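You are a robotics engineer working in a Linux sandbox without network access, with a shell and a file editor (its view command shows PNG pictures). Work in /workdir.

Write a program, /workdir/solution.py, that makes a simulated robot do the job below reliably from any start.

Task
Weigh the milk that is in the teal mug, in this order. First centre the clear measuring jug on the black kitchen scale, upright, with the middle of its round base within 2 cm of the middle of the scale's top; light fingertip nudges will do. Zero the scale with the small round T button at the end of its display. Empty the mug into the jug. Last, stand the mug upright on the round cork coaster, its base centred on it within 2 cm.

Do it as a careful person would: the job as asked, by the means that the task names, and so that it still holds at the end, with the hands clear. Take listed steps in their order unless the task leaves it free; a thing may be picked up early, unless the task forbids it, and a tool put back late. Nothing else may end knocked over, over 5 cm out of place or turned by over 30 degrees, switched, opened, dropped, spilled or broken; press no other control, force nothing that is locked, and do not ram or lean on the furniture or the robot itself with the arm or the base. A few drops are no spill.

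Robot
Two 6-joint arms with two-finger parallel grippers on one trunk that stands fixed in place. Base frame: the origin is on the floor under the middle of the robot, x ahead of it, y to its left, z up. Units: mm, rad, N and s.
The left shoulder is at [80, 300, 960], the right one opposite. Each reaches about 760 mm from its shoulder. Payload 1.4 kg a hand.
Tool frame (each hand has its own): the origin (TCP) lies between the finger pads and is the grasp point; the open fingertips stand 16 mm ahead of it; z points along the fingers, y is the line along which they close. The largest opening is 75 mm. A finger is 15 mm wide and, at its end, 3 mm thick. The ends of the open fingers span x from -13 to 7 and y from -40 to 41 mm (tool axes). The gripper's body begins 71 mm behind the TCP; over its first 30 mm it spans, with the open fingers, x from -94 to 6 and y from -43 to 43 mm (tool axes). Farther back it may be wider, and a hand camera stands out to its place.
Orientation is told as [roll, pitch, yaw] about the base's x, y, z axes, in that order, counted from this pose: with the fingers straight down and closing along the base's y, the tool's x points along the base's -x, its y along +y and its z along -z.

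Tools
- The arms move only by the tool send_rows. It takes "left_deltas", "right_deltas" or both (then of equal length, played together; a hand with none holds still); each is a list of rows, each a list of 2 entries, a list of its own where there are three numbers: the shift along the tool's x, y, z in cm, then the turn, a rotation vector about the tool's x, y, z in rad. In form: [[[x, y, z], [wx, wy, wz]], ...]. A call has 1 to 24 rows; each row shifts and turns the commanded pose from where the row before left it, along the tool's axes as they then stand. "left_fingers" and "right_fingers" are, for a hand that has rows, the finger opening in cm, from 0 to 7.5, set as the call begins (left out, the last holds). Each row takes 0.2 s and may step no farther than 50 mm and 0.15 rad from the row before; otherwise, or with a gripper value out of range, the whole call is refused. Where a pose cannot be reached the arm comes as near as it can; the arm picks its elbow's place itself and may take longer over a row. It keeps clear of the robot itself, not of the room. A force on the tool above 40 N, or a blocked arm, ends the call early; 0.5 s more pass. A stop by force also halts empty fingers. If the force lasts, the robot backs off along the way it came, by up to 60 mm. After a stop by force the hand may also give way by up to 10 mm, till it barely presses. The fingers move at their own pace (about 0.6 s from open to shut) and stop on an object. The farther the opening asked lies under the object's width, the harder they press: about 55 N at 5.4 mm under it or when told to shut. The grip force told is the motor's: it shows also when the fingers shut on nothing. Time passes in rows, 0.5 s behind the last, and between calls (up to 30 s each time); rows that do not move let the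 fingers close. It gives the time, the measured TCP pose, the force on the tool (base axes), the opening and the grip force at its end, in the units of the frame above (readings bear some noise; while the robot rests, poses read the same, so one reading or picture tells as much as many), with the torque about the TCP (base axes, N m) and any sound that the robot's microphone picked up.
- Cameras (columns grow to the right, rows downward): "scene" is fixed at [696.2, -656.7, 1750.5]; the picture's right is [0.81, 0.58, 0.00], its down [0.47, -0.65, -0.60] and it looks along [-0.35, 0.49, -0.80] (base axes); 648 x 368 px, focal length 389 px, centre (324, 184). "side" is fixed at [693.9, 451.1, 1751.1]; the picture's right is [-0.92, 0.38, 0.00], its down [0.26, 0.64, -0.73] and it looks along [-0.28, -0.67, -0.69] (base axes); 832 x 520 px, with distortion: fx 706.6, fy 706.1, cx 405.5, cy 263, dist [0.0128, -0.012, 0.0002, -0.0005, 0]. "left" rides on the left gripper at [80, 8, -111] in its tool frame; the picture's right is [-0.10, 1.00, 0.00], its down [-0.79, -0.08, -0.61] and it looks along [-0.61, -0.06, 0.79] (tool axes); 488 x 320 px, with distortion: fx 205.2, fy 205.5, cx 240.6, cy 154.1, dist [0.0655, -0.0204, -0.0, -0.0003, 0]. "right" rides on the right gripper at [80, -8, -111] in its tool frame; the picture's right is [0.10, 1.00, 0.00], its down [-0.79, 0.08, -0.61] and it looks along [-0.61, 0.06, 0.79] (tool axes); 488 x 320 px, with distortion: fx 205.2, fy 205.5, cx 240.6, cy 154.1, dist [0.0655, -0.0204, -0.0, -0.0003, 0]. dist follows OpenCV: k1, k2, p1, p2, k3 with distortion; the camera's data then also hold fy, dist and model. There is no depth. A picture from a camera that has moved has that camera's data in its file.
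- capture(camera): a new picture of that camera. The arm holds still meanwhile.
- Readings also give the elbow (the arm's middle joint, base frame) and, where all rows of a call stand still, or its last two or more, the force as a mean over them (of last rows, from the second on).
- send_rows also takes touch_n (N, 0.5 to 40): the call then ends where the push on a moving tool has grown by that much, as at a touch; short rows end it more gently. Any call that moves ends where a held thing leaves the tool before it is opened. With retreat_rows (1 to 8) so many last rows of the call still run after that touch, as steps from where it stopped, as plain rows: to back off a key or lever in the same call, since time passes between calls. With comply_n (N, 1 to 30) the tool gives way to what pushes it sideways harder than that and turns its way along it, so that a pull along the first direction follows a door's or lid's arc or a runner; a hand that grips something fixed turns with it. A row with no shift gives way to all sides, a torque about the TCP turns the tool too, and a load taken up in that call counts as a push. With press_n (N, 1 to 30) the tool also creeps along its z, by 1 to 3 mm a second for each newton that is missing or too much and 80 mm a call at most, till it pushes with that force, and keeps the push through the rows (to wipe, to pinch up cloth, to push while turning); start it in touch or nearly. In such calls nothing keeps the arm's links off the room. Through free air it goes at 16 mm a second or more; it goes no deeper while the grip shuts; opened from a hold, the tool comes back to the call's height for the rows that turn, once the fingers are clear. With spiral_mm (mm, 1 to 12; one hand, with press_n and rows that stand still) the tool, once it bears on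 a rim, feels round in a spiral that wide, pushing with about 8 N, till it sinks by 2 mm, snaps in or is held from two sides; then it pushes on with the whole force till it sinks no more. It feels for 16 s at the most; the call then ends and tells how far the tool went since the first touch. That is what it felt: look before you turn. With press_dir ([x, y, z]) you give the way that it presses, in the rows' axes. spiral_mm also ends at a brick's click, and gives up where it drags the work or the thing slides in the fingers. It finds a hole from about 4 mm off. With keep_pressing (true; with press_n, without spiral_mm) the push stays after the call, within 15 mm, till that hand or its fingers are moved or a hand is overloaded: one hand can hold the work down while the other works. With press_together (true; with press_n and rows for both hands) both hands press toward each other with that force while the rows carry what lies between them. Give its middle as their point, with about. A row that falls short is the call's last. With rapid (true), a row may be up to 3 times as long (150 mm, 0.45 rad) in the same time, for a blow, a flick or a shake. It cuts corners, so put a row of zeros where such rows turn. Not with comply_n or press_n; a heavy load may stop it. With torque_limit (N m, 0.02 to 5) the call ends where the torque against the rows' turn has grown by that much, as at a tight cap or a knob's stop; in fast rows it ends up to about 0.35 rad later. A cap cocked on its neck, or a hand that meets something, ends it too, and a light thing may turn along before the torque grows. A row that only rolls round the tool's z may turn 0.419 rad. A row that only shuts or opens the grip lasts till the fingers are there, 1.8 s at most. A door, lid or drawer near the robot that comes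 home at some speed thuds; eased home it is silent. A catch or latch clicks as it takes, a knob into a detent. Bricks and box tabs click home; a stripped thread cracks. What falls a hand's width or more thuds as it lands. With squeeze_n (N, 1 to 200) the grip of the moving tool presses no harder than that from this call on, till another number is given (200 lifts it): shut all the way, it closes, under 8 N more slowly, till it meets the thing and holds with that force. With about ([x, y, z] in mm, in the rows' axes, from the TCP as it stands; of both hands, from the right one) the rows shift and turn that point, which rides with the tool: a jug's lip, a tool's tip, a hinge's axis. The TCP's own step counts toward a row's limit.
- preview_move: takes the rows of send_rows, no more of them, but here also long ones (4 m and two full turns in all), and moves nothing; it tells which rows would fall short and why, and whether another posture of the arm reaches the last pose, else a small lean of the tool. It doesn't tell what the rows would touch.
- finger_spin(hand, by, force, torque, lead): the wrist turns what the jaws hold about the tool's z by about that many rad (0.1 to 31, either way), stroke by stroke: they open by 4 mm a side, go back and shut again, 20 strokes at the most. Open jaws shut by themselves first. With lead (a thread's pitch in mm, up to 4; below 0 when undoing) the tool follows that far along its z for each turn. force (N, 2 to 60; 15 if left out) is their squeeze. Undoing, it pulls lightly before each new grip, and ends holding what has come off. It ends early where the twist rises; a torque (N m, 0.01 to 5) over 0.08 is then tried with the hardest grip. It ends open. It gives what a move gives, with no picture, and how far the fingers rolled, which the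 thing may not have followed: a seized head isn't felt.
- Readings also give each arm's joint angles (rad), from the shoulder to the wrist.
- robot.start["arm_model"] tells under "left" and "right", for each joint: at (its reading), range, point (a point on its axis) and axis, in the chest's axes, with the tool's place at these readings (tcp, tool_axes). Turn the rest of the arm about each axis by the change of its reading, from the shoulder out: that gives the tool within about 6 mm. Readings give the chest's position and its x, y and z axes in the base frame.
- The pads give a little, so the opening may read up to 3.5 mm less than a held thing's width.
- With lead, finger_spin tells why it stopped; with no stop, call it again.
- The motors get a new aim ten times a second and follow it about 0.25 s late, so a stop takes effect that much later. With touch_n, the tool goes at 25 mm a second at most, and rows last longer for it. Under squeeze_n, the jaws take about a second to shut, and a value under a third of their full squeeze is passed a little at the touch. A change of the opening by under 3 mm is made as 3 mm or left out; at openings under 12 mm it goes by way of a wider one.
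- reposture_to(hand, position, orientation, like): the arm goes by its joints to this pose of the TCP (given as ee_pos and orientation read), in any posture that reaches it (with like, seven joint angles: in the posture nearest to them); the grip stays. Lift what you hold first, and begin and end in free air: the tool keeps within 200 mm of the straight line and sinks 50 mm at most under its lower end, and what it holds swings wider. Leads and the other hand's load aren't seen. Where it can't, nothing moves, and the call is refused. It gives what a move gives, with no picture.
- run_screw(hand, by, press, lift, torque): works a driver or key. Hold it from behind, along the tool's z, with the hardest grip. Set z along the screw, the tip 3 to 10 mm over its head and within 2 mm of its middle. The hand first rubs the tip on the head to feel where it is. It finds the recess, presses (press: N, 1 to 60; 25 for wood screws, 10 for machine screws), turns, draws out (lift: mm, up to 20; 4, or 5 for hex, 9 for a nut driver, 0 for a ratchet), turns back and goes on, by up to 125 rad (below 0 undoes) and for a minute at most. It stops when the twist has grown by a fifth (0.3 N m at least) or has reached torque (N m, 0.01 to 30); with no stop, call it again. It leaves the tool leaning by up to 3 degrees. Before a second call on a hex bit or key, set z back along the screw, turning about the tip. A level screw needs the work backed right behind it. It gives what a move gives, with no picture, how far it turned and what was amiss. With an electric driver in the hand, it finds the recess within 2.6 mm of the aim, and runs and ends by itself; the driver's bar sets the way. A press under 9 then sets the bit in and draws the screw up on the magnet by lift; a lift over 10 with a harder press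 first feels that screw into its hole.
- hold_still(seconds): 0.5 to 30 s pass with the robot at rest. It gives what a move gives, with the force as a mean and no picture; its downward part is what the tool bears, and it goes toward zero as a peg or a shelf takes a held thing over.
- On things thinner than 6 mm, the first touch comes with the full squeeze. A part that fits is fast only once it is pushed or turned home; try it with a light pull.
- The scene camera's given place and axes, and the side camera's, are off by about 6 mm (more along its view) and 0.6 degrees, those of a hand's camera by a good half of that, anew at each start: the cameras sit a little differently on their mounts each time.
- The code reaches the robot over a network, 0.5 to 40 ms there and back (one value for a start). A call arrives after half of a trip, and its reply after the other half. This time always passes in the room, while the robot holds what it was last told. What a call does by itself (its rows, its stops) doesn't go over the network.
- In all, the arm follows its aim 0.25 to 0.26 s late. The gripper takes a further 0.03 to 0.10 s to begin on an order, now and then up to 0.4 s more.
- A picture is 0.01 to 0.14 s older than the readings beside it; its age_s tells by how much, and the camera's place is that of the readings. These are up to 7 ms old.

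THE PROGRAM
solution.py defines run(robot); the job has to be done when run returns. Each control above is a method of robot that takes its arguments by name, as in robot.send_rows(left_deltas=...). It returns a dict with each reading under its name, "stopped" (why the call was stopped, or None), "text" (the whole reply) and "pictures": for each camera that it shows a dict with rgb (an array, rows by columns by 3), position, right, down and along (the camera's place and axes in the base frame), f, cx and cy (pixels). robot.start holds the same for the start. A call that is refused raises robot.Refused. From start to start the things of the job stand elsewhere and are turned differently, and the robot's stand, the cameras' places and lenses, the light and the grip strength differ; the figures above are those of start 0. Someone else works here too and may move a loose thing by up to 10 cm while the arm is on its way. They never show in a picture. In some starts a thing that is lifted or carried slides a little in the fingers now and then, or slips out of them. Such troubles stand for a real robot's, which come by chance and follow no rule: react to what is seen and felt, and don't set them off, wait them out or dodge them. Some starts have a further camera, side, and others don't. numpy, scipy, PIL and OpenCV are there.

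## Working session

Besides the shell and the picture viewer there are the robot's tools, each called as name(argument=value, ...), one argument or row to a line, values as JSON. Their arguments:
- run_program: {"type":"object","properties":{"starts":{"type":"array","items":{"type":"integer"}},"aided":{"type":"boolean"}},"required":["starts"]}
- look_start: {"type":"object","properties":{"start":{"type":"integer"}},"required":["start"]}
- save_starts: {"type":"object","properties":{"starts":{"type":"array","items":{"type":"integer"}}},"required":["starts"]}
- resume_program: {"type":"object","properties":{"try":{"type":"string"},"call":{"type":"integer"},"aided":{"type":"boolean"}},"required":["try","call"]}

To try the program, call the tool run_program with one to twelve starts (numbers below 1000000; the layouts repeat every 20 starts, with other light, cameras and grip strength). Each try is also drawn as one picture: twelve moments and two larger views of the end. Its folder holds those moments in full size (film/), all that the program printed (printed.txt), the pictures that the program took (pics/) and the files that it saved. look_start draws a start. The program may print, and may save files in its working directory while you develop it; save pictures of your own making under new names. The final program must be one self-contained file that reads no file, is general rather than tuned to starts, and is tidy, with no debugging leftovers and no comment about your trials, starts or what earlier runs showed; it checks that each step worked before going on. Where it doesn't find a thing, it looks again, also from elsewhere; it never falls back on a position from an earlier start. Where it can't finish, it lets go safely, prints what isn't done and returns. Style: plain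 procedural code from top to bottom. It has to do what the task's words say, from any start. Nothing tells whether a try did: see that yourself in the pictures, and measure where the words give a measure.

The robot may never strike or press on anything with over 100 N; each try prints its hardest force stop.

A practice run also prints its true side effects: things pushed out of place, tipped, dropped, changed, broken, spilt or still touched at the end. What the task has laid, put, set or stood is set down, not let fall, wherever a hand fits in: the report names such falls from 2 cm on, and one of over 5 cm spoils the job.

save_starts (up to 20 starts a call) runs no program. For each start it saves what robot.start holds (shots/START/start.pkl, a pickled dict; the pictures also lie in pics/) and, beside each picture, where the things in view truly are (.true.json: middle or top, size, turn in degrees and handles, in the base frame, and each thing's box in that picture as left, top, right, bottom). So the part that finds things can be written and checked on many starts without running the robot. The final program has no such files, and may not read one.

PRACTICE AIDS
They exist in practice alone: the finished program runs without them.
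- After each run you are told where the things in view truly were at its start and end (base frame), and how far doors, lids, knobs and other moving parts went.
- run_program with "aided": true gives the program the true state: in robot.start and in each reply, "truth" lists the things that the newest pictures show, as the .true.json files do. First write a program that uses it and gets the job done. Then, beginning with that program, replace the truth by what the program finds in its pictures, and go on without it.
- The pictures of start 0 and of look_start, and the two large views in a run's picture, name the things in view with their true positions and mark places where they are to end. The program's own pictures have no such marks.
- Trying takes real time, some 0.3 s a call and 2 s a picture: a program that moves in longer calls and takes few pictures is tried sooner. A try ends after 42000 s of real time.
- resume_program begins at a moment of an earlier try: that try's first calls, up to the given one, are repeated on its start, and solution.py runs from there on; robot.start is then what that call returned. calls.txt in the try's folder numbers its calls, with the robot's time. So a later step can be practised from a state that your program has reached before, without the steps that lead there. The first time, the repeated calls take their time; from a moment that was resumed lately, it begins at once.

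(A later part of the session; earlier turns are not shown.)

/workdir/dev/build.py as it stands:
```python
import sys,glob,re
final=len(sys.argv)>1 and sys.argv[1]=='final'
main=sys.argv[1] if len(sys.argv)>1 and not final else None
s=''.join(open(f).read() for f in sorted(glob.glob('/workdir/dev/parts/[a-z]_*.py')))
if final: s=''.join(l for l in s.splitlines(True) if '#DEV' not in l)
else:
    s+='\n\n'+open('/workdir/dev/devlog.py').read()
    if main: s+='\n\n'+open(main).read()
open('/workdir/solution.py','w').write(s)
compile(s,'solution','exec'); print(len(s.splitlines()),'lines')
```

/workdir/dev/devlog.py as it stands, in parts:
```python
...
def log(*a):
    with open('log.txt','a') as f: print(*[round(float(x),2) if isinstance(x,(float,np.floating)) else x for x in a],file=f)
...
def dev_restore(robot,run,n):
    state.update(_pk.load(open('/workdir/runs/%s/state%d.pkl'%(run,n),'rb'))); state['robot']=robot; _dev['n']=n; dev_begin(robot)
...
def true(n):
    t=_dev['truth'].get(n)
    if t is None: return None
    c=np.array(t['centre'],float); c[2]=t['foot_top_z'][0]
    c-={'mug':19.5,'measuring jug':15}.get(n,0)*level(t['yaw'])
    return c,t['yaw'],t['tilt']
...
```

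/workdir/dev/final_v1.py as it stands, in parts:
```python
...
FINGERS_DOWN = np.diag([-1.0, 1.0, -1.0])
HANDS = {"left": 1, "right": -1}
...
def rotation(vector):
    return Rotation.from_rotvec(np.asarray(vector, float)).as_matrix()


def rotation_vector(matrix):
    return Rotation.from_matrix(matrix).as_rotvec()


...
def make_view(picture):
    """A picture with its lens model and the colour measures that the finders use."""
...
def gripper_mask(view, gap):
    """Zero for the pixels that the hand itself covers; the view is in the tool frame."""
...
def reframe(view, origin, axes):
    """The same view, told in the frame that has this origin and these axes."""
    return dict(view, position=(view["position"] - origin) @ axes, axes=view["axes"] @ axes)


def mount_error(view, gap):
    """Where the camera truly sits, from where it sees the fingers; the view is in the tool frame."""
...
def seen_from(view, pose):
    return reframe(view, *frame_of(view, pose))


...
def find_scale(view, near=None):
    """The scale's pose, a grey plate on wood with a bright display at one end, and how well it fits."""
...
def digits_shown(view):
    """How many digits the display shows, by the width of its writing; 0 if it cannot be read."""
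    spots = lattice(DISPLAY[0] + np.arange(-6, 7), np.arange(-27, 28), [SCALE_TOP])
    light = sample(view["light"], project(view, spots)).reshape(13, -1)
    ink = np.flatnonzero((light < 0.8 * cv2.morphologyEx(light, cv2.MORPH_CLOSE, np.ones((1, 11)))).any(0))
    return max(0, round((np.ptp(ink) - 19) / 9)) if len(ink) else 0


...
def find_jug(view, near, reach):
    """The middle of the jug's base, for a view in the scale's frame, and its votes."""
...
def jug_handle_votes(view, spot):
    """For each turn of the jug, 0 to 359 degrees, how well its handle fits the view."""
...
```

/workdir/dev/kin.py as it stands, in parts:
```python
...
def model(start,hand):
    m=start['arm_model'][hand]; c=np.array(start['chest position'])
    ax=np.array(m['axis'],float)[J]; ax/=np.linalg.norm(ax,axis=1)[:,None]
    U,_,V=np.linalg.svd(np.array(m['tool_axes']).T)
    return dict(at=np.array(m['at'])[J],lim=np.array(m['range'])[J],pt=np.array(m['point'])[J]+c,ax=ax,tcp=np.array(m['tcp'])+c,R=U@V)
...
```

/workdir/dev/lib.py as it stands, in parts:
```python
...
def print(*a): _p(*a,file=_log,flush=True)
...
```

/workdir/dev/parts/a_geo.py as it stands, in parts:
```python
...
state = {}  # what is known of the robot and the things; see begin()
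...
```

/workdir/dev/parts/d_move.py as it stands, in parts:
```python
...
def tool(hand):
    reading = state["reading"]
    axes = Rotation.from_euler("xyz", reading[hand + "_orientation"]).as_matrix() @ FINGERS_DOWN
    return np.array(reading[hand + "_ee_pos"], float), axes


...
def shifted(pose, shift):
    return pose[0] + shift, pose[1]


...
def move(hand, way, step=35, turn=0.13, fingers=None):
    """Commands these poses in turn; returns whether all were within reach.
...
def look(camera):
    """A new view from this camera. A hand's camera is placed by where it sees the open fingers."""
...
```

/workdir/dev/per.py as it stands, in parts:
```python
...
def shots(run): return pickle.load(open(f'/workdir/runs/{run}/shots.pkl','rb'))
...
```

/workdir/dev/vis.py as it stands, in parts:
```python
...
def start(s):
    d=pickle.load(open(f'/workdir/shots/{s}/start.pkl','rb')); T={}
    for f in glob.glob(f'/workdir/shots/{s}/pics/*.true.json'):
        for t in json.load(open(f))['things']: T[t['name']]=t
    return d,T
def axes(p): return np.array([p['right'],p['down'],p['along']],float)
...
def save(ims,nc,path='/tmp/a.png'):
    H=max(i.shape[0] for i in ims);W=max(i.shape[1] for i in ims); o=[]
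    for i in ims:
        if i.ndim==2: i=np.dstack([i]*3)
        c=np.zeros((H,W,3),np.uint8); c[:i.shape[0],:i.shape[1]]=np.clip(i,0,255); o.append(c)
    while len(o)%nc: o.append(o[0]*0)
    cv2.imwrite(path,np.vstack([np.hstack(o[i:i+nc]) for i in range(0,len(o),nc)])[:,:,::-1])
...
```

View /tmp/a.png

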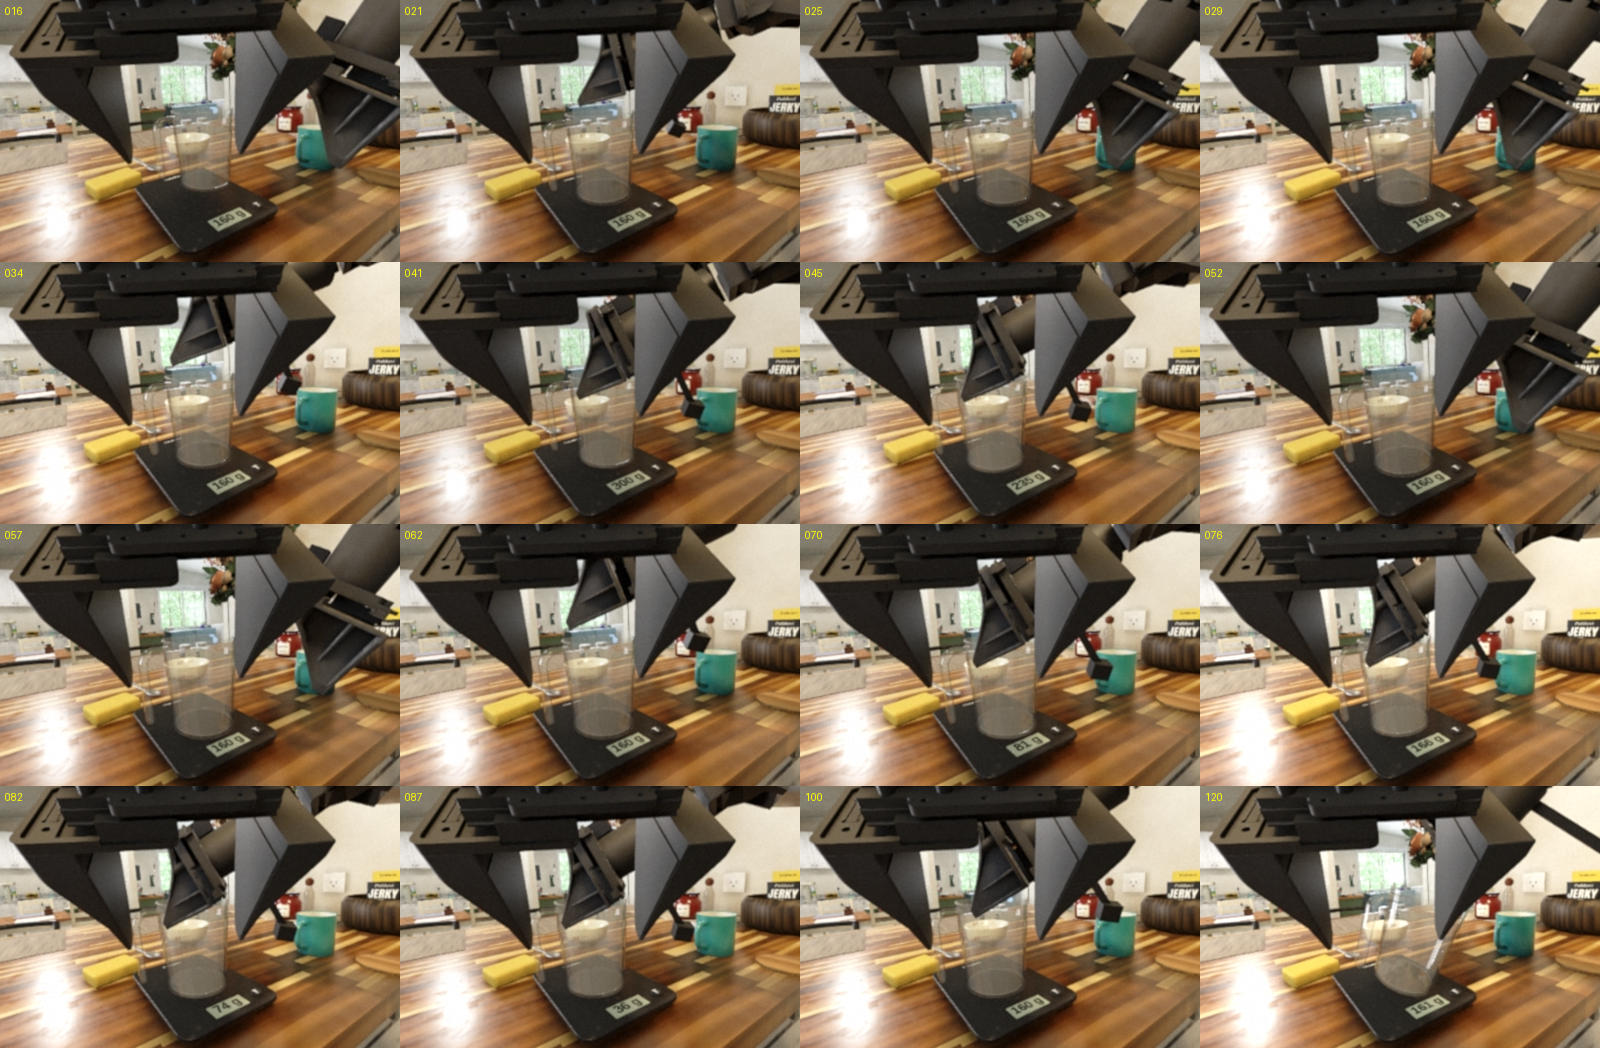

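```bash
cd /workdir/dev && cat > offl.py <<'E'
"""offline look at a final-build try's pictures"""
import json,sys,glob,importlib.util
import numpy as np
from PIL import Image
np.set_printoptions(precision=1,suppress=True,linewidth=200)
exec(open('/workdir/dev/final_v1.py').read())
def cam_axes(hand):
    s=HANDS[hand]
    j=json.load(open('/workdir/start0/pics/000_%s.json'%hand))
    rd={'left':([306.7,300.0,1032.5],[0.007,-0.005,-0.01]),'right':([237.0,-463.3,1034.5],[-0.01,0.0,-0.005])}[hand]
    R=Rotation.from_euler('xyz',rd[1]).as_matrix()@FINGERS_DOWN
    return (np.array(j['position'])-rd[0])@R, np.array([j['right'],j['down'],j['along']])@R
def load(run,k,cam,gap=75):
    f='/workdir/runs/%s/pics/%s_%s'%(run,k,cam)
    p=json.load(open(f+'.json')); p['rgb']=np.array(Image.open(f+'.png').convert('RGB'))
    view=make_view(p)
    if cam not in HANDS: return dict(view,pivot=view['position'],slack=(1,0.02)),None
    o,A=cam_axes(cam); axes=view['axes'].T@A; axes=rotation(rotation_vector(axes)); place=view['position']-axes@o
    own=reframe(view,place,axes); shift=mount_error(own,gap)[0] if gap>70 else np.zeros(3)
    free=gripper_mask(dict(own,position=own['position']+shift),gap)
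    return dict(view,position=view['position']+axes@shift,free=free,pivot=place,slack=(7,3.5)),(place,axes)
if __name__=='__main__':
    run=sys.argv[1]; near=np.array(eval(sys.argv[2]),float)
    for k in sys.argv[3:]:
        v,t=load(run,k,'left'); pose,sc=find_scale(v,near); own=seen_from(v,pose)
        spot,votes=find_jug(own,(0,0),130)
        print(k,'tcp',t[0],'scale',pose,round(sc,2),'jug',spot[:2],round(votes,2),'handle',np.argmax(jug_handle_votes(own,spot)),'digits',digits_shown(own),flush=True)
E
OMP_NUM_THREADS=1 python offl.py 025_start106 "[650,0]" 010 016 021 025 029 034 041 045 052 057 062 070 076 082 087 100 120
cat > /workdir/solution.py <<'E'
def run(robot):
    s = robot.start
    print({k: s[k] for k in s if k.startswith("right_") and "joint" not in k})
    r = robot.capture(camera="scene")
    print([(t["name"], t["centre"], t["yaw"], t["tilt"]) for t in r["truth"] if "jug" in t["name"]])
E
```

```text
010 tcp [ 477.5  115.5 1081.9] scale [651.1 -10.4  -3.5  -1.8   1.1   1.7] 0.91 jug [ 39.  -48.2] 0.56 handle 53 digits 3
016 tcp [ 477.6  115.  1082.3] scale [650.4 -10.2  -3.4  -1.6   1.3   1.8] 0.94 jug [ 37.5 -46.8] 0.58 handle 51 digits 3
021 tcp [ 477.4  114.5 1082.7] scale [650.5 -10.3  -3.4  -2.3   1.1   1.8] 0.93 jug [  3.5 -19.2] 0.51 handle 57 digits 3
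025 tcp [ 477.5  114.4 1082.8] scale [650.5 -10.   -3.4  -1.7   1.2   1.9] 0.94 jug [  1.8 -19.2] 0.53 handle 19 digits 3
029 tcp [ 477.6  114.2 1082.9] scale [650.4 -10.1  -3.4  -2.    1.2   1.7] 0.93 jug [  1.8 -19.2] 0.53 handle 21 digits 3
034 tcp [ 477.7  114.1 1082.9] scale [650.9 -10.   -3.3  -2.6   1.1   1.7] 0.92 jug [  1.  -19.2] 0.49 handle 19 digits 3
041 tcp [ 477.7  113.8 1083. ] scale [650.3  -9.7  -3.4  -1.9   1.2   1.8] 0.92 jug [ -2.8 -24. ] 0.46 handle 19 digits 3
045 tcp [ 477.8  113.8 1083. ] scale [650.2  -9.6  -3.4  -1.3   1.3   1.8] 0.92 jug [ 0.8 -0.8] 0.36 handle 61 digits 3
052 tcp [ 478.1  113.4 1082.8] scale [650.2  -9.6  -3.5  -1.5   1.2   1.8] 0.94 jug [-17.   -6.5] 0.45 handle 56 digits 3
057 tcp [ 478.2  113.1 1082.8] scale [650.2  -9.5  -3.5  -1.2   1.2   1.9] 0.93 jug [-17.   -6.5] 0.46 handle 56 digits 3
062 tcp [ 478.2  113.1 1082.8] scale [650.4  -9.4  -3.5  -1.8   1.1   1.8] 0.91 jug [-17.8  -6.5] 0.41 handle 57 digits 3
070 tcp [ 478.3  113.  1082.9] scale [650.4  -9.5  -3.5  -1.5   1.2   1.9] 0.93 jug [-23.5  -8.2] 0.4 handle 59 digits 2
076 tcp [ 478.4  112.8 1082.8] scale [650.8  -9.6  -3.3  -2.5   1.1   1.7] 0.92 jug [-9.2 -2.5] 0.39 handle 61 digits 3
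082 tcp [ 478.3  112.8 1082.8] scale [650.7  -9.2  -3.4  -2.3   1.    1.7] 0.93 jug [-3.5 -2.5] 0.42 handle 66 digits 2
087 tcp [ 478.4  112.8 1082.8] scale [650.4  -9.1  -3.4  -1.8   1.1   1.7] 0.93 jug [-1.  -0.8] 0.39 handle 65 digits 2
100 tcp [ 478.5  112.7 1082.7] scale [650.8  -9.3  -3.3  -2.1   1.2   1.7] 0.92 jug [-1.8 -2.5] 0.42 handle 1 digits 3
120 tcp [ 478.7  112.9 1082.7] scale [651.1  -8.7  -3.5  -2.2   1.    1.8] 0.91 jug [-12.2 -24.2] 0.24 handle 24 digits 3
```

resume_program(
  try="025_start106",
  call=85,
  aided=true,
)

```text
start 106: the program ran to its end; ended at 118 s after 1 calls; force stops 0; side effects: none; picture: runs/027_start106/film.png
truly, at the start (base frame, mm): measuring jug middle [688.0, -30.0, 1010.0], turned 90.0 degrees; kitchen scale middle [650.0, 0.0, 929.0], turned -90.0 degrees; kitchen scale tare button middle [564.0, -55.0, 939.0], slid to -0.0 (shut 0.0, open 2.0); mug middle [630.0, -314.0, 968.0], turned 90.0 degrees; coaster middle [509.0, -360.0, 923.0], turned 5.0 degrees; baking cabinet drawer middle [732.0, 435.0, 774.0], slid to 0.0 (shut 0.0, open 385.0)
truly, at the end (base frame, mm): measuring jug middle [647.0, 14.0, 1010.0], turned 88.0 degrees; kitchen scale middle [650.0, 0.0, 929.0], turned -90.0 degrees; kitchen scale tare button middle [564.0, -55.0, 939.0], slid to -0.0 (shut 0.0, open 2.0); mug middle [630.0, -314.0, 968.0], turned 90.0 degrees; coaster middle [509.0, -360.0, 923.0], turned 5.0 degrees; sponge middle [810.0, 110.0, 934.0]; spoon middle [921.0, 10.0, 923.0], turned 98.0 degrees; bowl middle [900.0, -130.0, 951.0], turned 90.0 degrees
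truly, parts that move: kitchen scale tare button slides from 0 (shut) to 2 (open) mm: -0 at the start, -0 to -0 on the way, -0 at the end; baking cabinet drawer slides from 0 (shut) to 385 (open) mm: 0 at the start, 0 to 0 on the way, 0 at the end
{'right_ee_pos': [606.6, 21.3, 1079.0], 'right_orientation': [0.033, -1.044, 0.726], 'right_contact_force': [16.6, 7.1, 8.1], 'right_wrist_torque': [-0.02, -0.08, 0.06], 'right_finger_gap': 75.0, 'right_grip_force': 0.0, 'right_elbow': [282.0, -185.9, 1090.0]}
[('measuring jug', [647.0, 14.0, 1010.0], 88.0, 0)]
```

```bash
cat > /workdir/solution.py <<'E'
def run(robot):
    s = robot.start
    print({k: s[k] for k in s if (k.startswith("right_") and "elbow" not in k) or "reach" in k or k in ("stopped", "heard")})
    print([k for k in s if not k.startswith(("left_", "right_"))])
E
```

```text
(no output)
```

resume_program(
  try="025_start106",
  call=76,
)

```text
start 106: the program ran to its end; ended at 111 s after 0 calls; force stops 0; side effects: none; picture: runs/028_start106/film.png
truly, at the start (base frame, mm): measuring jug middle [688.0, -30.0, 1010.0], turned 90.0 degrees; kitchen scale middle [650.0, 0.0, 929.0], turned -90.0 degrees; kitchen scale tare button middle [564.0, -55.0, 939.0], slid to -0.0 (shut 0.0, open 2.0); mug middle [630.0, -314.0, 968.0], turned 90.0 degrees; coaster middle [509.0, -360.0, 923.0], turned 5.0 degrees; baking cabinet drawer middle [732.0, 435.0, 774.0], slid to 0.0 (shut 0.0, open 385.0)
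truly, at the end (base frame, mm): measuring jug middle [647.0, 14.0, 1010.0], turned 88.0 degrees; kitchen scale middle [650.0, 0.0, 929.0], turned -90.0 degrees; kitchen scale tare button middle [564.0, -55.0, 939.0], slid to -0.0 (shut 0.0, open 2.0); mug middle [630.0, -314.0, 968.0], turned 90.0 degrees; coaster middle [509.0, -360.0, 923.0], turned 5.0 degrees; sponge middle [810.0, 110.0, 934.0]; spoon middle [921.0, 10.0, 923.0], turned 98.0 degrees; bowl middle [900.0, -130.0, 951.0], turned 90.0 degrees
truly, parts that move: kitchen scale tare button slides from 0 (shut) to 2 (open) mm: -0 at the start, -0 to -0 on the way, -0 at the end; baking cabinet drawer slides from 0 (shut) to 385 (open) mm: 0 at the start, 0 to 0 on the way, 0 at the end
{'stopped': None, 'right_ee_pos': [624.1, 41.3, 1111.3], 'right_orientation': [-0.104, -1.222, 0.915], 'right_contact_force': [14.4, 6.4, 12.7], 'right_wrist_torque': [0.04, -0.2, -0.06], 'right_finger_gap': 44.8, 'right_grip_force': 0.1, 'right_joint angles': [0.478, 1.091, 0.0, 0.065, 0.78, 1.265, -0.154]}
['stopped', 'text', 'clock', "right joints allow a turn about the tool's z of", 'chest position', 'chest axes', 'pictures', 'arm_model']
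```

resume_program(
  try="025_start106",
  call=80,
)

```text
start 106: the program ran to its end; ended at 115 s after 0 calls; force stops 0; side effects: none; picture: runs/029_start106/film.png
truly, at the start (base frame, mm): measuring jug middle [688.0, -30.0, 1010.0], turned 90.0 degrees; kitchen scale middle [650.0, 0.0, 929.0], turned -90.0 degrees; kitchen scale tare button middle [564.0, -55.0, 939.0], slid to -0.0 (shut 0.0, open 2.0); mug middle [630.0, -314.0, 968.0], turned 90.0 degrees; coaster middle [509.0, -360.0, 923.0], turned 5.0 degrees; baking cabinet drawer middle [732.0, 435.0, 774.0], slid to 0.0 (shut 0.0, open 385.0)
truly, at the end (base frame, mm): measuring jug middle [647.0, 14.0, 1010.0], turned 88.0 degrees; kitchen scale middle [650.0, 0.0, 929.0], turned -90.0 degrees; kitchen scale tare button middle [564.0, -55.0, 939.0], slid to -0.0 (shut 0.0, open 2.0); mug middle [630.0, -314.0, 968.0], turned 90.0 degrees; coaster middle [509.0, -360.0, 923.0], turned 5.0 degrees; sponge middle [810.0, 110.0, 934.0]; spoon middle [921.0, 10.0, 923.0], turned 98.0 degrees; bowl middle [900.0, -130.0, 951.0], turned 90.0 degrees
truly, parts that move: kitchen scale tare button slides from 0 (shut) to 2 (open) mm: -0 at the start, -0 to -0 on the way, -0 at the end; baking cabinet drawer slides from 0 (shut) to 385 (open) mm: 0 at the start, 0 to 0 on the way, 0 at the end
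{'stopped': None, 'right_ee_pos': [622.6, 40.2, 1089.8], 'right_orientation': [0.0, -1.162, 0.814], 'right_contact_force': [17.4, 7.6, 10.9], 'right_wrist_torque': [0.01, 0.0, -0.06], 'right_finger_gap': 44.8, 'right_grip_force': 0.1, 'right_joint angles': [0.476, 1.079, 0.0, 0.133, 0.789, 1.264, -0.138], 'right hand out of reach, approached as far as the arm can': 'row 1 (row 1: joint 3 at its end (1 is at the shoulder); short by 34.0 mm and 0.017 rad)'}
['stopped', 'text', 'clock', 'right hand out of reach, approached as far as the arm can', "right joints allow a turn about the tool's z of", 'chest position', 'chest axes', 'pictures', 'arm_model']
```

View /workdir/runs/025_start106/film/06_116s.png

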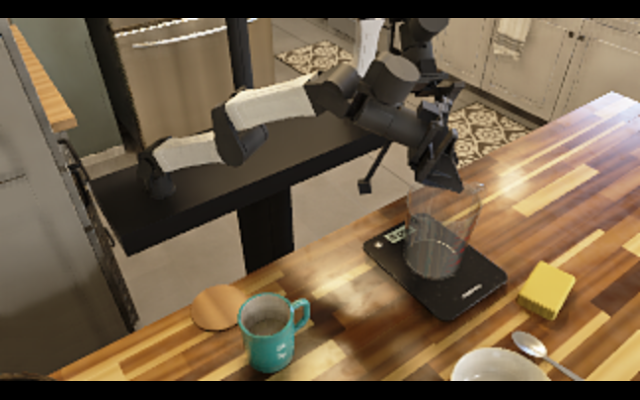

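```bash
cd /workdir/dev && python build.py >/dev/null; cd .. ; python - <<'E'
import pickle,numpy as np
np.set_printoptions(precision=3,suppress=True,linewidth=200)
s=pickle.load(open('shots/6/start.pkl','rb'))
m=s['arm_model']['right']
for k in m: print(k,np.array(m[k]).tolist())
print(s['right_joint angles'],s['right_ee_pos'],s['chest position'])
E
grep -v "shot" runs/026_start107/log.txt | grep -B22 -A14 '!!' | sed 's/array//g; s/  */ /g' | cut -c1-160 | head -90; grep -c "out of reach" runs/*/log.txt | grep -v ":0"
```

```text
at [0.00471, 0.13788, 0.0, 2.0663, 0.93707, 1.56486, -0.00611]
range [[-2.58309, 3.01942], [-1.53589, 2.05949], [0.0, 0.0], [0.03491, 3.05433], [-1.53589, 1.53589], [0.03491, 3.10669], [-2.05949, 2.05949]]
point [[60.0, -300.0, -40.9], [80.0, -299.9, 0.0], [80.0, -299.9, 0.0], [116.3, -299.7, 261.5], [349.3, -298.6, 164.8], [388.8, -298.4, 90.8], [349.3, -298.4, 55.5]]
axis [[0.0, 0.0, 1.0], [-0.0048, 1.0, 0.0], [0.0, 0.0, 0.0], [-0.0048, 1.0, 0.0], [-0.0048, 1.0, 0.0], [-1.0, -0.0048, -0.0003], [0.0002, 0.0059, -1.0]]
slides [False, False, False, False, False, False, False]
tcp [305.3, -298.1, -75.5]
tool_axes [[-0.9999, -0.0108, -0.0003], [-0.0108, 0.9999, 0.0059], [0.0002, 0.0059, -1.0]]
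[0.005, 0.138, 0.0, 2.066, 0.937, 1.566, -0.005] [305.4, -298.0, 884.6] [-0.2, 0.0, 960.0]
 24 35.1 r [ 610.2 -49.6 1083. ] e [0. 0. 0.] [0. 0. 0.] F [0.3, 0.1, 0.6] g 6.3 33.4
 see scale [601.5 -58.8 0.3 13.3 -2.8 -2.7] 0.93 -true [ 8.3 -16. 27.9]
 see jug [ 54.5 -46. 18. ] 0.57 0.4 true (([ 53.4, -44.6]), 103.0, 1) digits 3
 26 39.3 r [ 560.3 -2.4 1082.7] e [ 3.2 -0.4 -3.3] [-0.2 -0.1 -0.1] F [-2.0, -1.7, -2.4] g 6.3 33.6
 27 40.0 r [ 558.8 -1.5 1083.6] e [ 5. 0.2 -5.7] [-0.5 -0.1 -0.3] F [8.7, 3.2, 2.8] g 6.3 32.9
 28 40.7 r [ 556.3 -2.1 1083.4] e [ 4.2 0.1 -8.3] [-0.5 0.3 0. ] F [2.9, 0.9, -0.6] g 6.3 33.0
 see scale [601.9 -58.8 0.5 12.7 -2.9 -2.7] 0.93 -true [ 8.9 -16.1 27.6]
 see jug [ 0.1 1.8 18. ] 0.44 0.22 true (([1.4, 1.4]), 103.0, 2) digits 3
 30 43.8 r [ 555.6 -2.1 1085.8] e [0. 0. 0.] [0. 0. 0.] F [5.0, 1.8, 1.7] g 45.4 0.0
 31 44.7 r [ 557.1 -1.5 1122.5] e [ 2.3 1.4 -9. ] [-0.8 0.8 0.3] F [-5.8, -2.0, -4.4] g 45.4 0.0
 32 45.4 r [ 555.7 -2.1 1130.1] e [ 3.2 2.2 -10.4] [-0.9 0.9 0.3] F [0.9, 1.3, -2.1] g 45.4 0.0
 33 46.6 r [ 487.4 -71.7 1128.9] e [ 3.2 2. -2.6] [-0.1 0.8 -0.3] F [6.1, 2.3, 3.6] g 45.4 0.1
 travel 0 0
 34 48.5 r [ 443.7 -128.5 1067.4] e [-1.9 0.7 3.2] [ 0.5 -0.3 0.5] F [1.4, 0.4, 1.3] g 75.0 0.1
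 see scale [601.7 -58.3 0.4 13.2 -2.9 -2.7] 0.94 -true [ 8.5 -15.6 27.9]
 see jug [ 1.5 0. 18. ] 0.53 0.32 true (([ 2.1, -0.7]), 102.0, 0) digits 3
## tare call 35
 see scale [606.8 -47.5 -2. 4.5 1.8 -2.2] 0.91 -true [12.1 7. 13.5]
 see scale [601.6 -58.1 0.4 13.3 -3. -2.6] 0.94 -true [ 8.3 -15.6 28. ]
 mismatch [ 3.9 22.6 -14.5]
 travel 0 0
 38 55.4 r [510.7 -99.4 988.5] e [-0.2 0. 3.6] [ 0. -0.3 0.1] F [0.3, -0.6, 2.3] g 0.0 41.5
 !! None [('heard', 'click')]
 39 57.0 r [513.7 -99.5 964.7] e [ 4.4 -0.2 12.8] [ 1. -2. 0.] F [-3.5, -1.0, 0.3] g 0.0 41.2
 40 58.3 r [510.1 -99.8 992.4] e [-0.8 -0.4 -7.5] [-0.4 0.8 0.2] F [0.6, 0.5, -0.8] g 0.0 41.1
 travel 0 0
 41 59.5 r [ 442.2 -130.1 1066.8] e [-0.7 -0.4 2.4] [ 0.1 -0.2 -0.3] F [-7.3, -2.4, -6.4] g 75.0 0.1
 see scale [601.7 -58.5 0.4 12.8 -2.9 -2.8] 0.94 -true [ 8.8 -15.8 27.8]
 heard click 1
 see scale [602.1 -58.5 0.4 12.1 -3. -2.8] 0.94 -true [ 9.2 -16.2 27.4]
 see jug [ 2.8 -1. 18. ] 0.55 0.34 true (([ 2.1, -0.7]), 102.0, 0) digits 1
## take mug call 43
 travel 0 0
 44 65.3 r [ 421.7 -303. 1049.1] e [-2.1 -1.2 -1.6] [ 0. 0.4 -0.2] F [4.5, 0.4, 3.3] g 75.0 0.1
 see mug [ 550.3 -303. 0. 8.8 1.5 -4. ] 0.87 -true [ 4.3 0.6 18.1]
 handle 90 0.48 expected None
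 mug yaw 90.0 true (([ 554. , -300.5, 920. ]), 90.0, 0)
--
 fixed [596.3 -54.9 -0.6 -0.3 -0. -0. ] 0.86
 error [17.1 1.2 -7.1]
 error [17.8 0.2 -5.7]
 error [15.7 2.2 -8. ]
 true lip [-66.5 -50.4 109.7] tilt 13 true-believed [ 3.1 -3.9 -19. ] jug true-believed [-10.6 -8.4 -13. ]
 107 114.3 r [ 551.2 -146.9 1195.1] e [-28.2 -4.9 -52.5] [ 4.6 17.2 -0. ] F [-3.3, -1.1, -3.9] g 9.7 57.0
 hold 0.7 0.7 tcp [54.3 0.4 56.6] pitch 17.54 18.5 (([ 605.7, -126. , 1104. ]), -149.0, 22)
 109 115.4 r [ 576. -144.4 1199.8] e [ -3.4 -2.4 -47.8] [-1.9 9.4 -0. ] F [-3.9, -2.2, -5.2] g 9.7 57.0
 hold 0.68 0.7 tcp [55.4 -0. 55.5] pitch 16.11 17.54 (([ 632.7, -123. , 1112. ]), -149.0, 31)
 miss [ 7.9 -1.1 -0. ] [ 3.1 -1.7 -4.6] sag [ -7.5 -1. 16.9 -9.3 -31.4 4.4]
 hold 0.72 0.7 tcp [55.4 -0. 55.6] pitch 16.39 16.39 (([ 632.7, -123. , 1112. ]), -149.0, 31)
 see scale [602.4 -57.7 0.6 11.2 -3.2 -2.8] 0.93 -true [ 9.6 -15.9 27. ]
 see jug [ 1.5 -0.8 18. ] 0.5 0.34 true (([ 2.1, -0.7]), 102.0, 0) digits 1
 see scale [602.3 -58.2 0.6 11.5 -3. -2.9] 0.93 -true [ 9.6 -15.9 27.1]
 fixed [598.9 -38. -0.5 -0.2 -0. -0. ] 0.7
 fixed [596.3 -55.1 -0.5 -0.3 -0. -0. ] 0.83
 error [32.1 -3.6 7.3]
 error [20.9 3.3 -4.3]
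 error [19.7 4. -5.5]
 true lip [ -6.8 -29.2 114.8] tilt 31 true-believed [ 6.8 -3.3 -18.6] jug true-believed [-12. -7.6 -12.6]
 116 122.0 r [ 582.2 -125.1 1157.8] e [ 6. 0.9 -66. ] [-3.1 11.2 -0.3] F [8.4, 3.0, 0.0] g 9.7 56.9
 miss [ 4.9 -3.7 17.9] [ 3.4 -8.9 -3.9] sag [ -7.5 -1. 16.9 -9.3 -31.4 4.4]
 !! stopped in row 2 (right hand): the arm was blocked; the commanded pose is now the measured one []
 117 123.4 r [ 580.2 -128.4 1133. ] e [ 0.7 2.2 -108.7] [-5.8 18.8 0.4] F [0.7, -0.7, -1.0] g 9.7 57.1
 118 124.3 r [ 580.3 -128.4 1132.9] e [0. 0. 0.] [0. 0. 0.] F [0.0, -0.1, -0.7] g 9.7 57.0
 hold 0.72 0.61 tcp [56.9 0.3 56.6] pitch 17.65 16.39 (([ 637.8, -103.5, 1048. ]), -144.0, 44)
 travel 0 0
 120 127.3 r [ 490. -292.8 1041.9] e [ -6.5 2.7 -63.3] [-0.7 11.6 -0.2] F [3.2, 0.0, -1.2] g 9.7 57.1
 miss [ 3.4 -0.9 -2. ] [ 6.8 -0.3 -0.5] sag [ -4.5 -1.4 25.9 -5.9 -40.2 0.5]
 121 128.2 r [ 489.1 -293.5 1027.9] e [ -9.6 1.7 -55.4] [-0.5 10.9 -0.2] F [-0.7, 0.6, -1.8] g 9.7 57.1
 miss [ 6.5 0.1 -9.9] [ 6.1 2.3 -0.3] sag [ -4.5 -1.4 25.9 -5.9 -40.2 0.5]
 122 128.9 r [ 493.7 -293.4 1015.3] e [-11.9 2.3 -58. ] [-0.8 11.2 -0. ] F [-2.2, 1.2, -3.0] g 9.7 57.1
 miss [ 1.9 -0. 2.7] [ 0.8 -1.3 -0.2] sag [ 2.7 -2.8 18.2 0.3 -38. 0.2]
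 over (([ 552.5, -291. , 937. ]), -177.0, 4) (([ 688., -449., 920.]), -150.0, 0)
 123 132.2 r [ 496.2 -293.1 994.6] e [-1.4 -0.2 -3.5] [-0.2 0.1 -0.2] F [-5.7, -1.2, -0.4] g 9.7 56.9
 on (([ 556.5, -293.3, 919. ]), -178.0, 3)
 124 133.6 r [ 495. -293.3 986.5] e [0. 0. 0.] [0. 0. 0.] F [-2.5, -0.5, 0.1] g 49.6 0.0
--
 see scale [601.6 -57.5 0.5 12.8 -2.9 -2.8] 0.91 -true [ 8.7 -14.9 27.8]
 see jug [-9.2 17.5 18. ] 0.36 0.1 true (([-5.9, 16.3]), 102.0, 2) digits 3
 144 161.2 r [ 551.2 -3.8 1079.7] e [-5.8 2.1 -2.7] [-0.7 1. 0.1] F [-11.7, -5.0, -3.8] g 5.7 23.9
 145 162.0 r [ 554.9 -7.4 1080.2] e [-7.8 0.7 -5. ] [-0.9 1.7 0.2] F [-3.2, 0.1, -0.3] g 5.7 22.6
 146 162.7 r [ 556.6 -5.6 1080.3] e [-8.1 1.1 -7.1] [-0.9 1.9 0.2] F [1.9, 0.4, 0.1] g 5.7 23.7
 see scale [602.4 -57.6 0.6 12. -3. -2.8] 0.93 -true [ 9.5 -15.3 27.2]
 see jug [-0.1 1.1 18. ] 0.44 0.1 true (([1.1, 0.3]), 102.0, 2) digits 3
 148 165.5 r [ 559. -5. 1082.3] e [0. 0. 0.] [0. 0. 0.] F [1.2, 0.1, -1.2] g 44.7 0.1
 149 166.6 r [ 557. -3.3 1129.7] e [-1.1 2.6 1.6] [-0.7 -0.3 0.4] F [-0.7, -0.3, -3.1] g 44.7 0.1
 150 167.7 r [ 486.5 -75.3 1129.8] e [-1.5 1.9 1.7] [-0.5 0.5 0.2] F [6.5, 3.5, 3.7] g 44.7 0.1
 travel 0 0
 151 169.4 r [ 438.8 -130.9 1071.5] e [-4.7 -0.1 7.3] [ 0.4 -1. 0.7] F [0.0, -0.2, 0.4] g 74.8 0.0
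 152 170.2 r [ 443. -130.5 1064.7] e [-5.1 0.2 7.7] [ 0.1 -1.1 0.7] F [-4.1, -2.6, -3.0] g 74.8 0.1
 see scale [602.1 -57.4 0.5 12.3 -3. -2.8] 0.94 -true [ 9.1 -15.1 27.4]
runs/008_start6/log.txt:7
runs/011_start15/log.txt:2
runs/011_start8/log.txt:1
runs/013_start0/log.txt:2
runs/015_start42/log.txt:1
runs/015_start54/log.txt:5
runs/017_start42/log.txt:1
```

```bash
cd /workdir && python - <<'E'
import glob,re,numpy as np
rows=[]
for r in sorted(glob.glob('runs/*/log.txt')):
    L=[l for l in open(r).read().splitlines() if 'shot' not in l]
    for i,l in enumerate(L):
        m=re.match(r'\s*(\d+)\s+([\d.]+) r \[(.*?)\] e \[(.*?)\] \[(.*?)\]',l)
        if m and i+1<len(L) and 'miss' in L[i+1]:
            e=np.array(m.group(4).split(),float); a=np.array(m.group(5).split(),float)
            rows.append((np.linalg.norm(e),np.linalg.norm(a),r[5:-8],m.group(1),e))
rows.sort(key=lambda x:-x[0])
print(len(rows))
for x in rows[:22]: print('%.0f %.1f'%x[:2],*x[2:])
E
for r in $(grep -l "was blocked" runs/*/log.txt); do echo "== $r"; grep -v "shot\|hold\|error\|fixed\|see " $r | grep -B3 -A1 "!!.*was blocked" | sed 's/array//g; s/  */ /g; s/stopped in//; s/; the comm.*//' | cut -c1-130 | head -17; done
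```

```text
786
82 12.7 018_start66 125 [  8.    0.5 -81.9]
81 12.5 024_start70 163 [  4.8   4.6 -80.7]
79 12.4 018_start66 124 [  6.5  -0.7 -78.9]
78 11.5 017_start50 132 [  7.5   3.8 -77.7]
78 12.2 026_start106 116 [  2.3   3.7 -77.7]
77 11.8 017_start50 131 [  5.9   3.1 -76.9]
77 11.9 014_start26 85 [  2.7   3.  -76.6]
76 11.8 026_start106 117 [  2.4   3.9 -76.1]
75 13.2 015_start54 148 [-40.2  -1.8 -63.3]
74 11.4 014_start26 86 [  3.2   2.9 -73.8]
74 13.2 015_start54 147 [-41.8  -2.3 -60.8]
73 11.9 018_start66 123 [  3.4  -1.2 -72.9]
72 11.5 024_start70 164 [  4.6   5.3 -72. ]
72 11.8 024_start70 162 [  4.7   2.5 -71.7]
72 11.6 014_start26 84 [  2.4   0.2 -71.7]
71 12.5 015_start54 150 [-42.2  -2.7 -57.6]
71 11.6 024_start66 111 [  4.6   2.8 -71.2]
71 11.3 017_start50 130 [  3.1   1.4 -71. ]
71 11.5 024_start66 110 [  4.2   0.6 -70.8]
71 13.8 014_start1 131 [-17.4   6.9 -68.1]
70 13.9 014_start1 132 [-14.4   5.8 -68.7]
70 12.7 015_start54 149 [-41.5  -2.6 -56. ]
== runs/018_start62/log.txt
 104 106.2 r [ 497.6 -161.2 1174.4] e [ -6.1 -2.1 -51.4] [-2.7 9.6 -0. ] F [1.2, 0.5, -1.8] g 10.1 53.0
 miss [ 1.7 -0.5 2.9] [ 0.8 -0.4 -1.5] sag [ -3.5 -0.8 16.2 -8. -33.5 1.5]
 true lip [ 4.3 -41.7 84.9] tilt 25 true-believed [ 5.2 -1.2 -24.5] jug true-believed [-14.1 -12. -19.6]
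 !!  row 6 (right hand): the arm was blocked
 111 112.7 r [ 492.4 -138.4 1131.7] e [ -7.2 -3.8 -90.4] [-6.1 17.1 -0. ] F [0.2, 0.4, -1.5] g 10.4 52.8
--
 288 287.2 r [ 505. -139.9 1191.6] e [ -5.5 -1.7 -11.8] [ 0.4 2.4 -0.4] F [-1.4, -1.5, -2.8] g 10.1 52.5
 miss [ 3.8 -3.1 -2.3] [-0. -2.6 -3.3] sag [ 2.3 1.7 10.2 -5.3 -4.1 4.6]
 true lip [ 3.1 -37.6 93.2] tilt 23 true-believed [ -0.5 -6.7 -27.6] jug true-believed [-13.5 -13.9 -20.2]
 !!  row 6 (right hand): the arm was blocked
 294 293.5 r [ 503.1 -110.6 1139.4] e [ -3.2 -1.2 -57.7] [-3.6 10.1 -0.1] F [0.0, -0.9, -1.4] g 10.1 52.8
--
 472 471.1 r [ 501.4 -153.3 1168.2] e [-12.7 -2.5 -15.7] [-0.6 4. 0.1] F [-1.7, -1.6, -2.7] g 10.1 53.1
 miss [-0.7 -1.3 6. ] [-2.6 -6.7 -2.6] sag [13.1 1.6 3.7 -2.8 -6.2 2.3]
 true lip [ 7.4 -44. 81.1] tilt 25 true-believed [ 3.2 -6. -24.3] jug true-believed [-11.4 -13. -20.3]
 !!  row 6 (right hand): the arm was blocked
 478 477.6 r [ 499.9 -125.7 1125.7] e [-12.7 -3.6 -54.7] [-4.3 10.9 -0. ] F [-0.2, -0.4, -0.9] g 10.1 53.0
== runs/019_start62/log.txt
 !!  row 1 (right hand): the arm was blocked
== runs/026_start107/log.txt
 true lip [ -6.8 -29.2 114.8] tilt 31 true-believed [ 6.8 -3.3 -18.6] jug true-believed [-12. -7.6 -12.6]
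 116 122.0 r [ 582.2 -125.1 1157.8] e [ 6. 0.9 -66. ] [-3.1 11.2 -0.3] F [8.4, 3.0, 0.0] g 9.7 56.9
 miss [ 4.9 -3.7 17.9] [ 3.4 -8.9 -3.9] sag [ -7.5 -1. 16.9 -9.3 -31.4 4.4]
 !!  row 2 (right hand): the arm was blocked
 117 123.4 r [ 580.2 -128.4 1133. ] e [ 0.7 2.2 -108.7] [-5.8 18.8 0.4] F [0.7, -0.7, -1.0] g 9.7 57.1
```

```bash
cd /workdir/dev && cat > t70.py <<'E'
import pickle,glob,numpy as np
exec(open('final_v1.py').read())
np.set_printoptions(precision=1,suppress=True,linewidth=200)
for run in ('026_start106','026_start107','024_start66','024_start70'):
    st=pickle.load(open(sorted(glob.glob('../runs/%s/state*.pkl'%run))[0],'rb')); model=st['arm']['right']
    out=[]
    for s in pickle.load(open('../runs/%s/shots.pkl'%run,'rb')):
        r=s['read']; angles=np.array(r['right_joint angles'])[[0,1,3,4,5,6]]
        turn,shift=np.eye(3),np.zeros(3)
        for point,own in zip(model['point'],rotation(model['axis']*(angles-model['at'])[:,None])):
            p=turn@point+shift; turn,shift=turn@own,p-turn@own@point
        out.append((np.linalg.norm(turn@model['tcp']+shift-r['right_ee_pos']),angles[2],s['tag']))
    print(run,'fk err max %.2f'%max(o[0] for o in out),'min elbow',sorted((round(o[1],2),o[2]) for o in out)[:4])
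E
python t70.py; cat t38.py | head -60
```

```text
026_start106 fk err max 1.03 min elbow [(np.float64(0.44), 'stand'), (np.float64(0.64), 'pour'), (np.float64(0.64), 'pour'), (np.float64(0.64), 'pour')]
026_start107 fk err max 0.99 min elbow [(np.float64(0.56), 'pour'), (np.float64(0.76), 'slide jug'), (np.float64(0.79), 'slide jug'), (np.float64(0.81), 'slide jug')]
024_start66 fk err max 0.99 min elbow [(np.float64(0.41), 'stand'), (np.float64(0.61), 'pour'), (np.float64(0.61), 'pour'), (np.float64(0.61), 'pour')]
024_start70 fk err max 1.08 min elbow [(np.float64(0.61), 'slide jug'), (np.float64(0.61), 'slide jug'), (np.float64(0.62), 'stand'), (np.float64(0.67), 'turn mug')]
from per import *
import time
def log(*a): pass
I=np.eye(3)
for s in range(20):
    d,T=start(s); state.update(arm={h:arm_model(d,h) for h in HANDS},sag=np.array([-8,0,17.,0,-29,0]),held=None,things={}); t=time.time()
    sc=np.r_[T['kitchen scale']['centre'][:2],920]; m=np.r_[np.array(T['mug']['centre'][:2])-[0,19.5],920]; co=np.r_[T['coaster']['centre'][:2],920]
    th=state['things']; th['scale']=dict(origin=sc,tilt=I,yaw=0); th['jug']=dict(origin=sc+18*UP,tilt=I,yaw=90); mug=th['mug']=dict(origin=m,tilt=I,yaw=90)
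    L=scale_viewpoint('left',th['scale']); R=scale_viewpoint('right',th['scale']); th['left hand']=dict(origin=(L[0]-75*L[1][:,2])*[1,1,0]+920*UP)
    pit=lambda P: P and int(round(np.degrees(np.arcsin(-P[1][2,2])))); o=[s,pit(L),pit(R),int(clearance('right',[R],75))]
    b=azimuth(m-state['arm']['right']['point'][0]); o+=['view',pit(mug_viewpoint(mug))]
    for _ in range(5):
        g=handle_grasp(mug,mug['yaw'],GRASP_PITCH)
        if possible("right", [backed(g, 70, 25), g, shifted(g, 60 * UP)], 50, 12, ["mug","mug handle", "counter"]): o+=['grasp',mug['yaw']]; break
        try: p=plan_turn(mug); o.append(tuple(map(int,p))); o.append(pit(mug_viewpoint(mug,(p[0],)))); mug['yaw']+=p[3]-np.sign(p[3])*4
        except Failed: o.append('NO TURN'); break
    state['held']=(m-g[0])@g[1],g[1].T@axes_of(mug); del th['mug']
    try: az,lip=plan_pour(th['jug']['origin']); w=pour_way(th['jug']['origin'],az,lip); o+=['pour',az,lip,round(joint_room('right',led(w,1.3*state['sag'])),2),int(clearance('right',w,10))]
    except Failed: o.append('NO POUR')
    state['sag']*=.6; b=azimuth(co-state['arm']['right']['point'][0])
    C=dict(origin=co,tilt=I); v=coaster_viewpoint(C); az=standing_azimuth(C); w=fingertip_pose(C, 104 * UP - 76 * level(az), az, 39); o+=['stand',v and round((v[0]-co)@level(b+90)),pit(v),int(clearance('right',[v],10)),round(az-b),int(clearance('right',[w],10)),round(joint_room('right',led([w],state['sag'])),2)]
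    print(s,*o[o.index('pour' if 'pour' in o else 'NO POUR'):][:5],end=' | ')
```

```bash
cd /workdir/dev && cat > m7.py <<'E'
def run(robot):
    dev_restore(robot,'026_start107',[int(f[5:-4]) for f in sorted(_os.listdir('/workdir/runs/026_start107')) if f.startswith('state') and f.endswith('.pkl')][0])
    state['reading']=dict(robot.start); state['carrying']=False; state['held']=None
    p,R=tool('right')
    cmd=(p-np.array([6,0.9,-66.]), rotation(-np.radians([-3.1,11.2,-0.3]))@R)
    state['command']={'right':cmd}
    def rel(d,step):
        try:
            move('right',[shifted(state['command']['right'],np.array(d,float))],step=step)
            print(d,step,'lag',tool('right')[0]-state['command']['right'][0],'q',np.array(state['reading']['right_joint angles'])*100)
            return True
        except Stopped as e:
            print(d,step,'STOP',state['reading']['text'][:120]); return False
    print(np.array(state['reading']['right_joint angles'])*100)
    for d,step in (([0,0,8],3),([0,0,8],3),([0,0,8],3),([0,0,8],3),([0,0,30],3),([0,0,-30],12),([0,0,30],6),([0,0,-30],12),([0,0,30],12),([0,0,-30],12),([0,0,30],31)):
        if not rel(d,step): break
E
python build.py m7.py
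```

```text
1502 lines
```

resume_program(
  try="026_start107",
  call=116,
)

```text
start 107: the program ran to its end; ended at 124 s after 1 calls; force stops 0; side effects: lake mug tipped; lake mug is still touched; picture: runs/030_start107/film.png
truly, at the start (base frame, mm): measuring jug middle [638.0, -80.0, 1010.0], turned 90.0 degrees; kitchen scale middle [600.0, -50.0, 929.0], turned -90.0 degrees; kitchen scale tare button middle [514.0, -105.0, 939.0], slid to -0.0 (shut 0.0, open 2.0); mug middle [554.0, -281.0, 968.0], turned 90.0 degrees; coaster middle [688.0, -449.0, 923.0], turned -150.0 degrees; baking cabinet drawer middle [682.0, 385.0, 774.0], slid to 0.0 (shut 0.0, open 385.0); linen cabinet top drawer middle [682.0, -460.0, 774.0], slid to 0.0 (shut 0.0, open 385.0)
truly, at the end (base frame, mm): measuring jug middle [591.0, -26.0, 1010.0], turned 98.0 degrees; kitchen scale middle [600.0, -50.0, 929.0], turned -90.0 degrees; kitchen scale tare button middle [514.0, -105.0, 939.0], slid to -0.0 (shut 0.0, open 2.0); mug middle [622.0, -117.0, 1119.0], turned -145.0 degrees; coaster middle [688.0, -449.0, 923.0], turned -150.0 degrees; bowl middle [850.0, -180.0, 951.0], turned 90.0 degrees; sponge middle [760.0, 60.0, 934.0]; spoon middle [871.0, -40.0, 923.0], turned 98.0 degrees; salt jar cap middle [980.0, -250.0, 1008.0], turned 130.0 degrees; salt jar middle [980.0, -250.0, 966.0], turned 130.0 degrees; pepper jar cap middle [975.0, -320.0, 1008.0], turned 150.0 degrees
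truly, parts that move: kitchen scale tare button slides from 0 (shut) to 2 (open) mm: -0 at the start, -0 to -0 on the way, -0 at the end; baking cabinet drawer slides from 0 (shut) to 385 (open) mm: 0 at the start, 0 to 0 on the way, 0 at the end; linen cabinet top drawer slides from 0 (shut) to 385 (open) mm: 0 at the start, 0 to 0 on the way, 0 at the end
[ 35.8  15.    0.  171.6 -22.2 150.6 -76.1]
[0, 0, 8] 3 STOP clock: 123.6
left_ee_pos: [423.7, 59.4, 1085.7]
left_orientation: [-0.007, -0.731, -0.519]
left_contact_force: [0.2, 0.3
```

```bash
cd /workdir/dev && cat > m7.py <<'E'
def run(robot):
    dev_restore(robot,'026_start107',43)
    state['reading']=dict(robot.start); state['carrying']=False; state['held']=None
    p,R=tool('right')
    cmd=(p-np.array([6,0.9,-66.]), rotation(-np.radians([-3.1,11.2,-0.3]))@R)
    state['command']={'right':cmd}
    look('left'); look('side'); look('scene'); look('right')
    print(true('mug'),true('measuring jug'))
    def rel(d,step):
        try:
            move('right',[shifted(state['command']['right'],np.array(d,float))],step=step)
            print(d,step,'lag',tool('right')[0]-state['command']['right'][0],'q',np.array(state['reading']['right_joint angles'])*100,state['reading']['right_contact_force'])
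            return True
        except Stopped as e:
            print(d,step,'STOP',e); return False
    for d,step in (([0,0,0],3),([-8,-12,0],5),([-16,-24,0],5),([0,0,8],3),([0,0,8],3),([0,0,8],3),([0,0,30],3),([0,0,-30],12),([0,0,30],6),([0,0,-30],12),([0,0,30],12),([0,0,-30],12),([0,0,30],31)):
        if not rel(d,step): break
E
python build.py m7.py
```

```text
1503 lines
```

resume_program(
  try="026_start107",
  call=116,
  aided=true,
)

```text
start 107: the program ran to its end; ended at 124 s after 5 calls; force stops 0; side effects: lake mug tipped; lake mug is still touched; picture: runs/031_start107/film.png
truly, at the start (base frame, mm): measuring jug middle [638.0, -80.0, 1010.0], turned 90.0 degrees; kitchen scale middle [600.0, -50.0, 929.0], turned -90.0 degrees; kitchen scale tare button middle [514.0, -105.0, 939.0], slid to -0.0 (shut 0.0, open 2.0); mug middle [554.0, -281.0, 968.0], turned 90.0 degrees; coaster middle [688.0, -449.0, 923.0], turned -150.0 degrees; baking cabinet drawer middle [682.0, 385.0, 774.0], slid to 0.0 (shut 0.0, open 385.0); linen cabinet top drawer middle [682.0, -460.0, 774.0], slid to 0.0 (shut 0.0, open 385.0)
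truly, at the end (base frame, mm): measuring jug middle [586.0, -21.0, 1010.0], turned 95.0 degrees; kitchen scale middle [600.0, -50.0, 929.0], turned -90.0 degrees; kitchen scale tare button middle [514.0, -105.0, 939.0], slid to -0.0 (shut 0.0, open 2.0); mug middle [621.0, -119.0, 1111.0], turned -145.0 degrees; coaster middle [688.0, -449.0, 923.0], turned -150.0 degrees; bowl middle [850.0, -180.0, 951.0], turned 90.0 degrees; sponge middle [760.0, 60.0, 934.0]; spoon middle [871.0, -40.0, 923.0], turned 98.0 degrees; salt jar cap middle [980.0, -250.0, 1008.0], turned 130.0 degrees; salt jar middle [980.0, -250.0, 966.0], turned 130.0 degrees; pepper jar cap middle [975.0, -320.0, 1008.0], turned 150.0 degrees
truly, parts that move: kitchen scale tare button slides from 0 (shut) to 2 (open) mm: -0 at the start, -0 to -0 on the way, -0 at the end; baking cabinet drawer slides from 0 (shut) to 385 (open) mm: 0 at the start, 0 to 0 on the way, 0 at the end; linen cabinet top drawer slides from 0 (shut) to 385 (open) mm: 0 at the start, 0 to 0 on the way, 0 at the end
(array([ 640.8,  -99.5, 1072. ]), -144.0, 46) (array([602.1, -50.7, 938. ]), 102.0, 0)
[0, 0, 0] 3 STOP the right arm was stopped: stopped in row 1 (right hand): the arm was blocked; the commanded pose is now the measured one
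```

```bash
cd /workdir && python - <<'E'
import pickle,glob
from PIL import Image
r=sorted(glob.glob('runs/03*_start107'))[-1]
S=pickle.load(open(r+'/shots.pkl','rb'))
im=Image.new('RGB',(1400,900))
im.paste(Image.fromarray(S[0]['rgb']).rotate(180).crop((100,40,420,270)).resize((640,460)),(0,0))
im.paste(Image.fromarray(S[1]['rgb']).resize((720,450)),(660,0))
im.paste(Image.fromarray(S[2]['rgb']).crop((200,40,560,260)).resize((700,430)),(0,465))
im.paste(Image.fromarray(S[3]['rgb']).rotate(180).resize((650,426)),(720,465))
im.save('/tmp/a.png')
E
```

```text
(no output)
```

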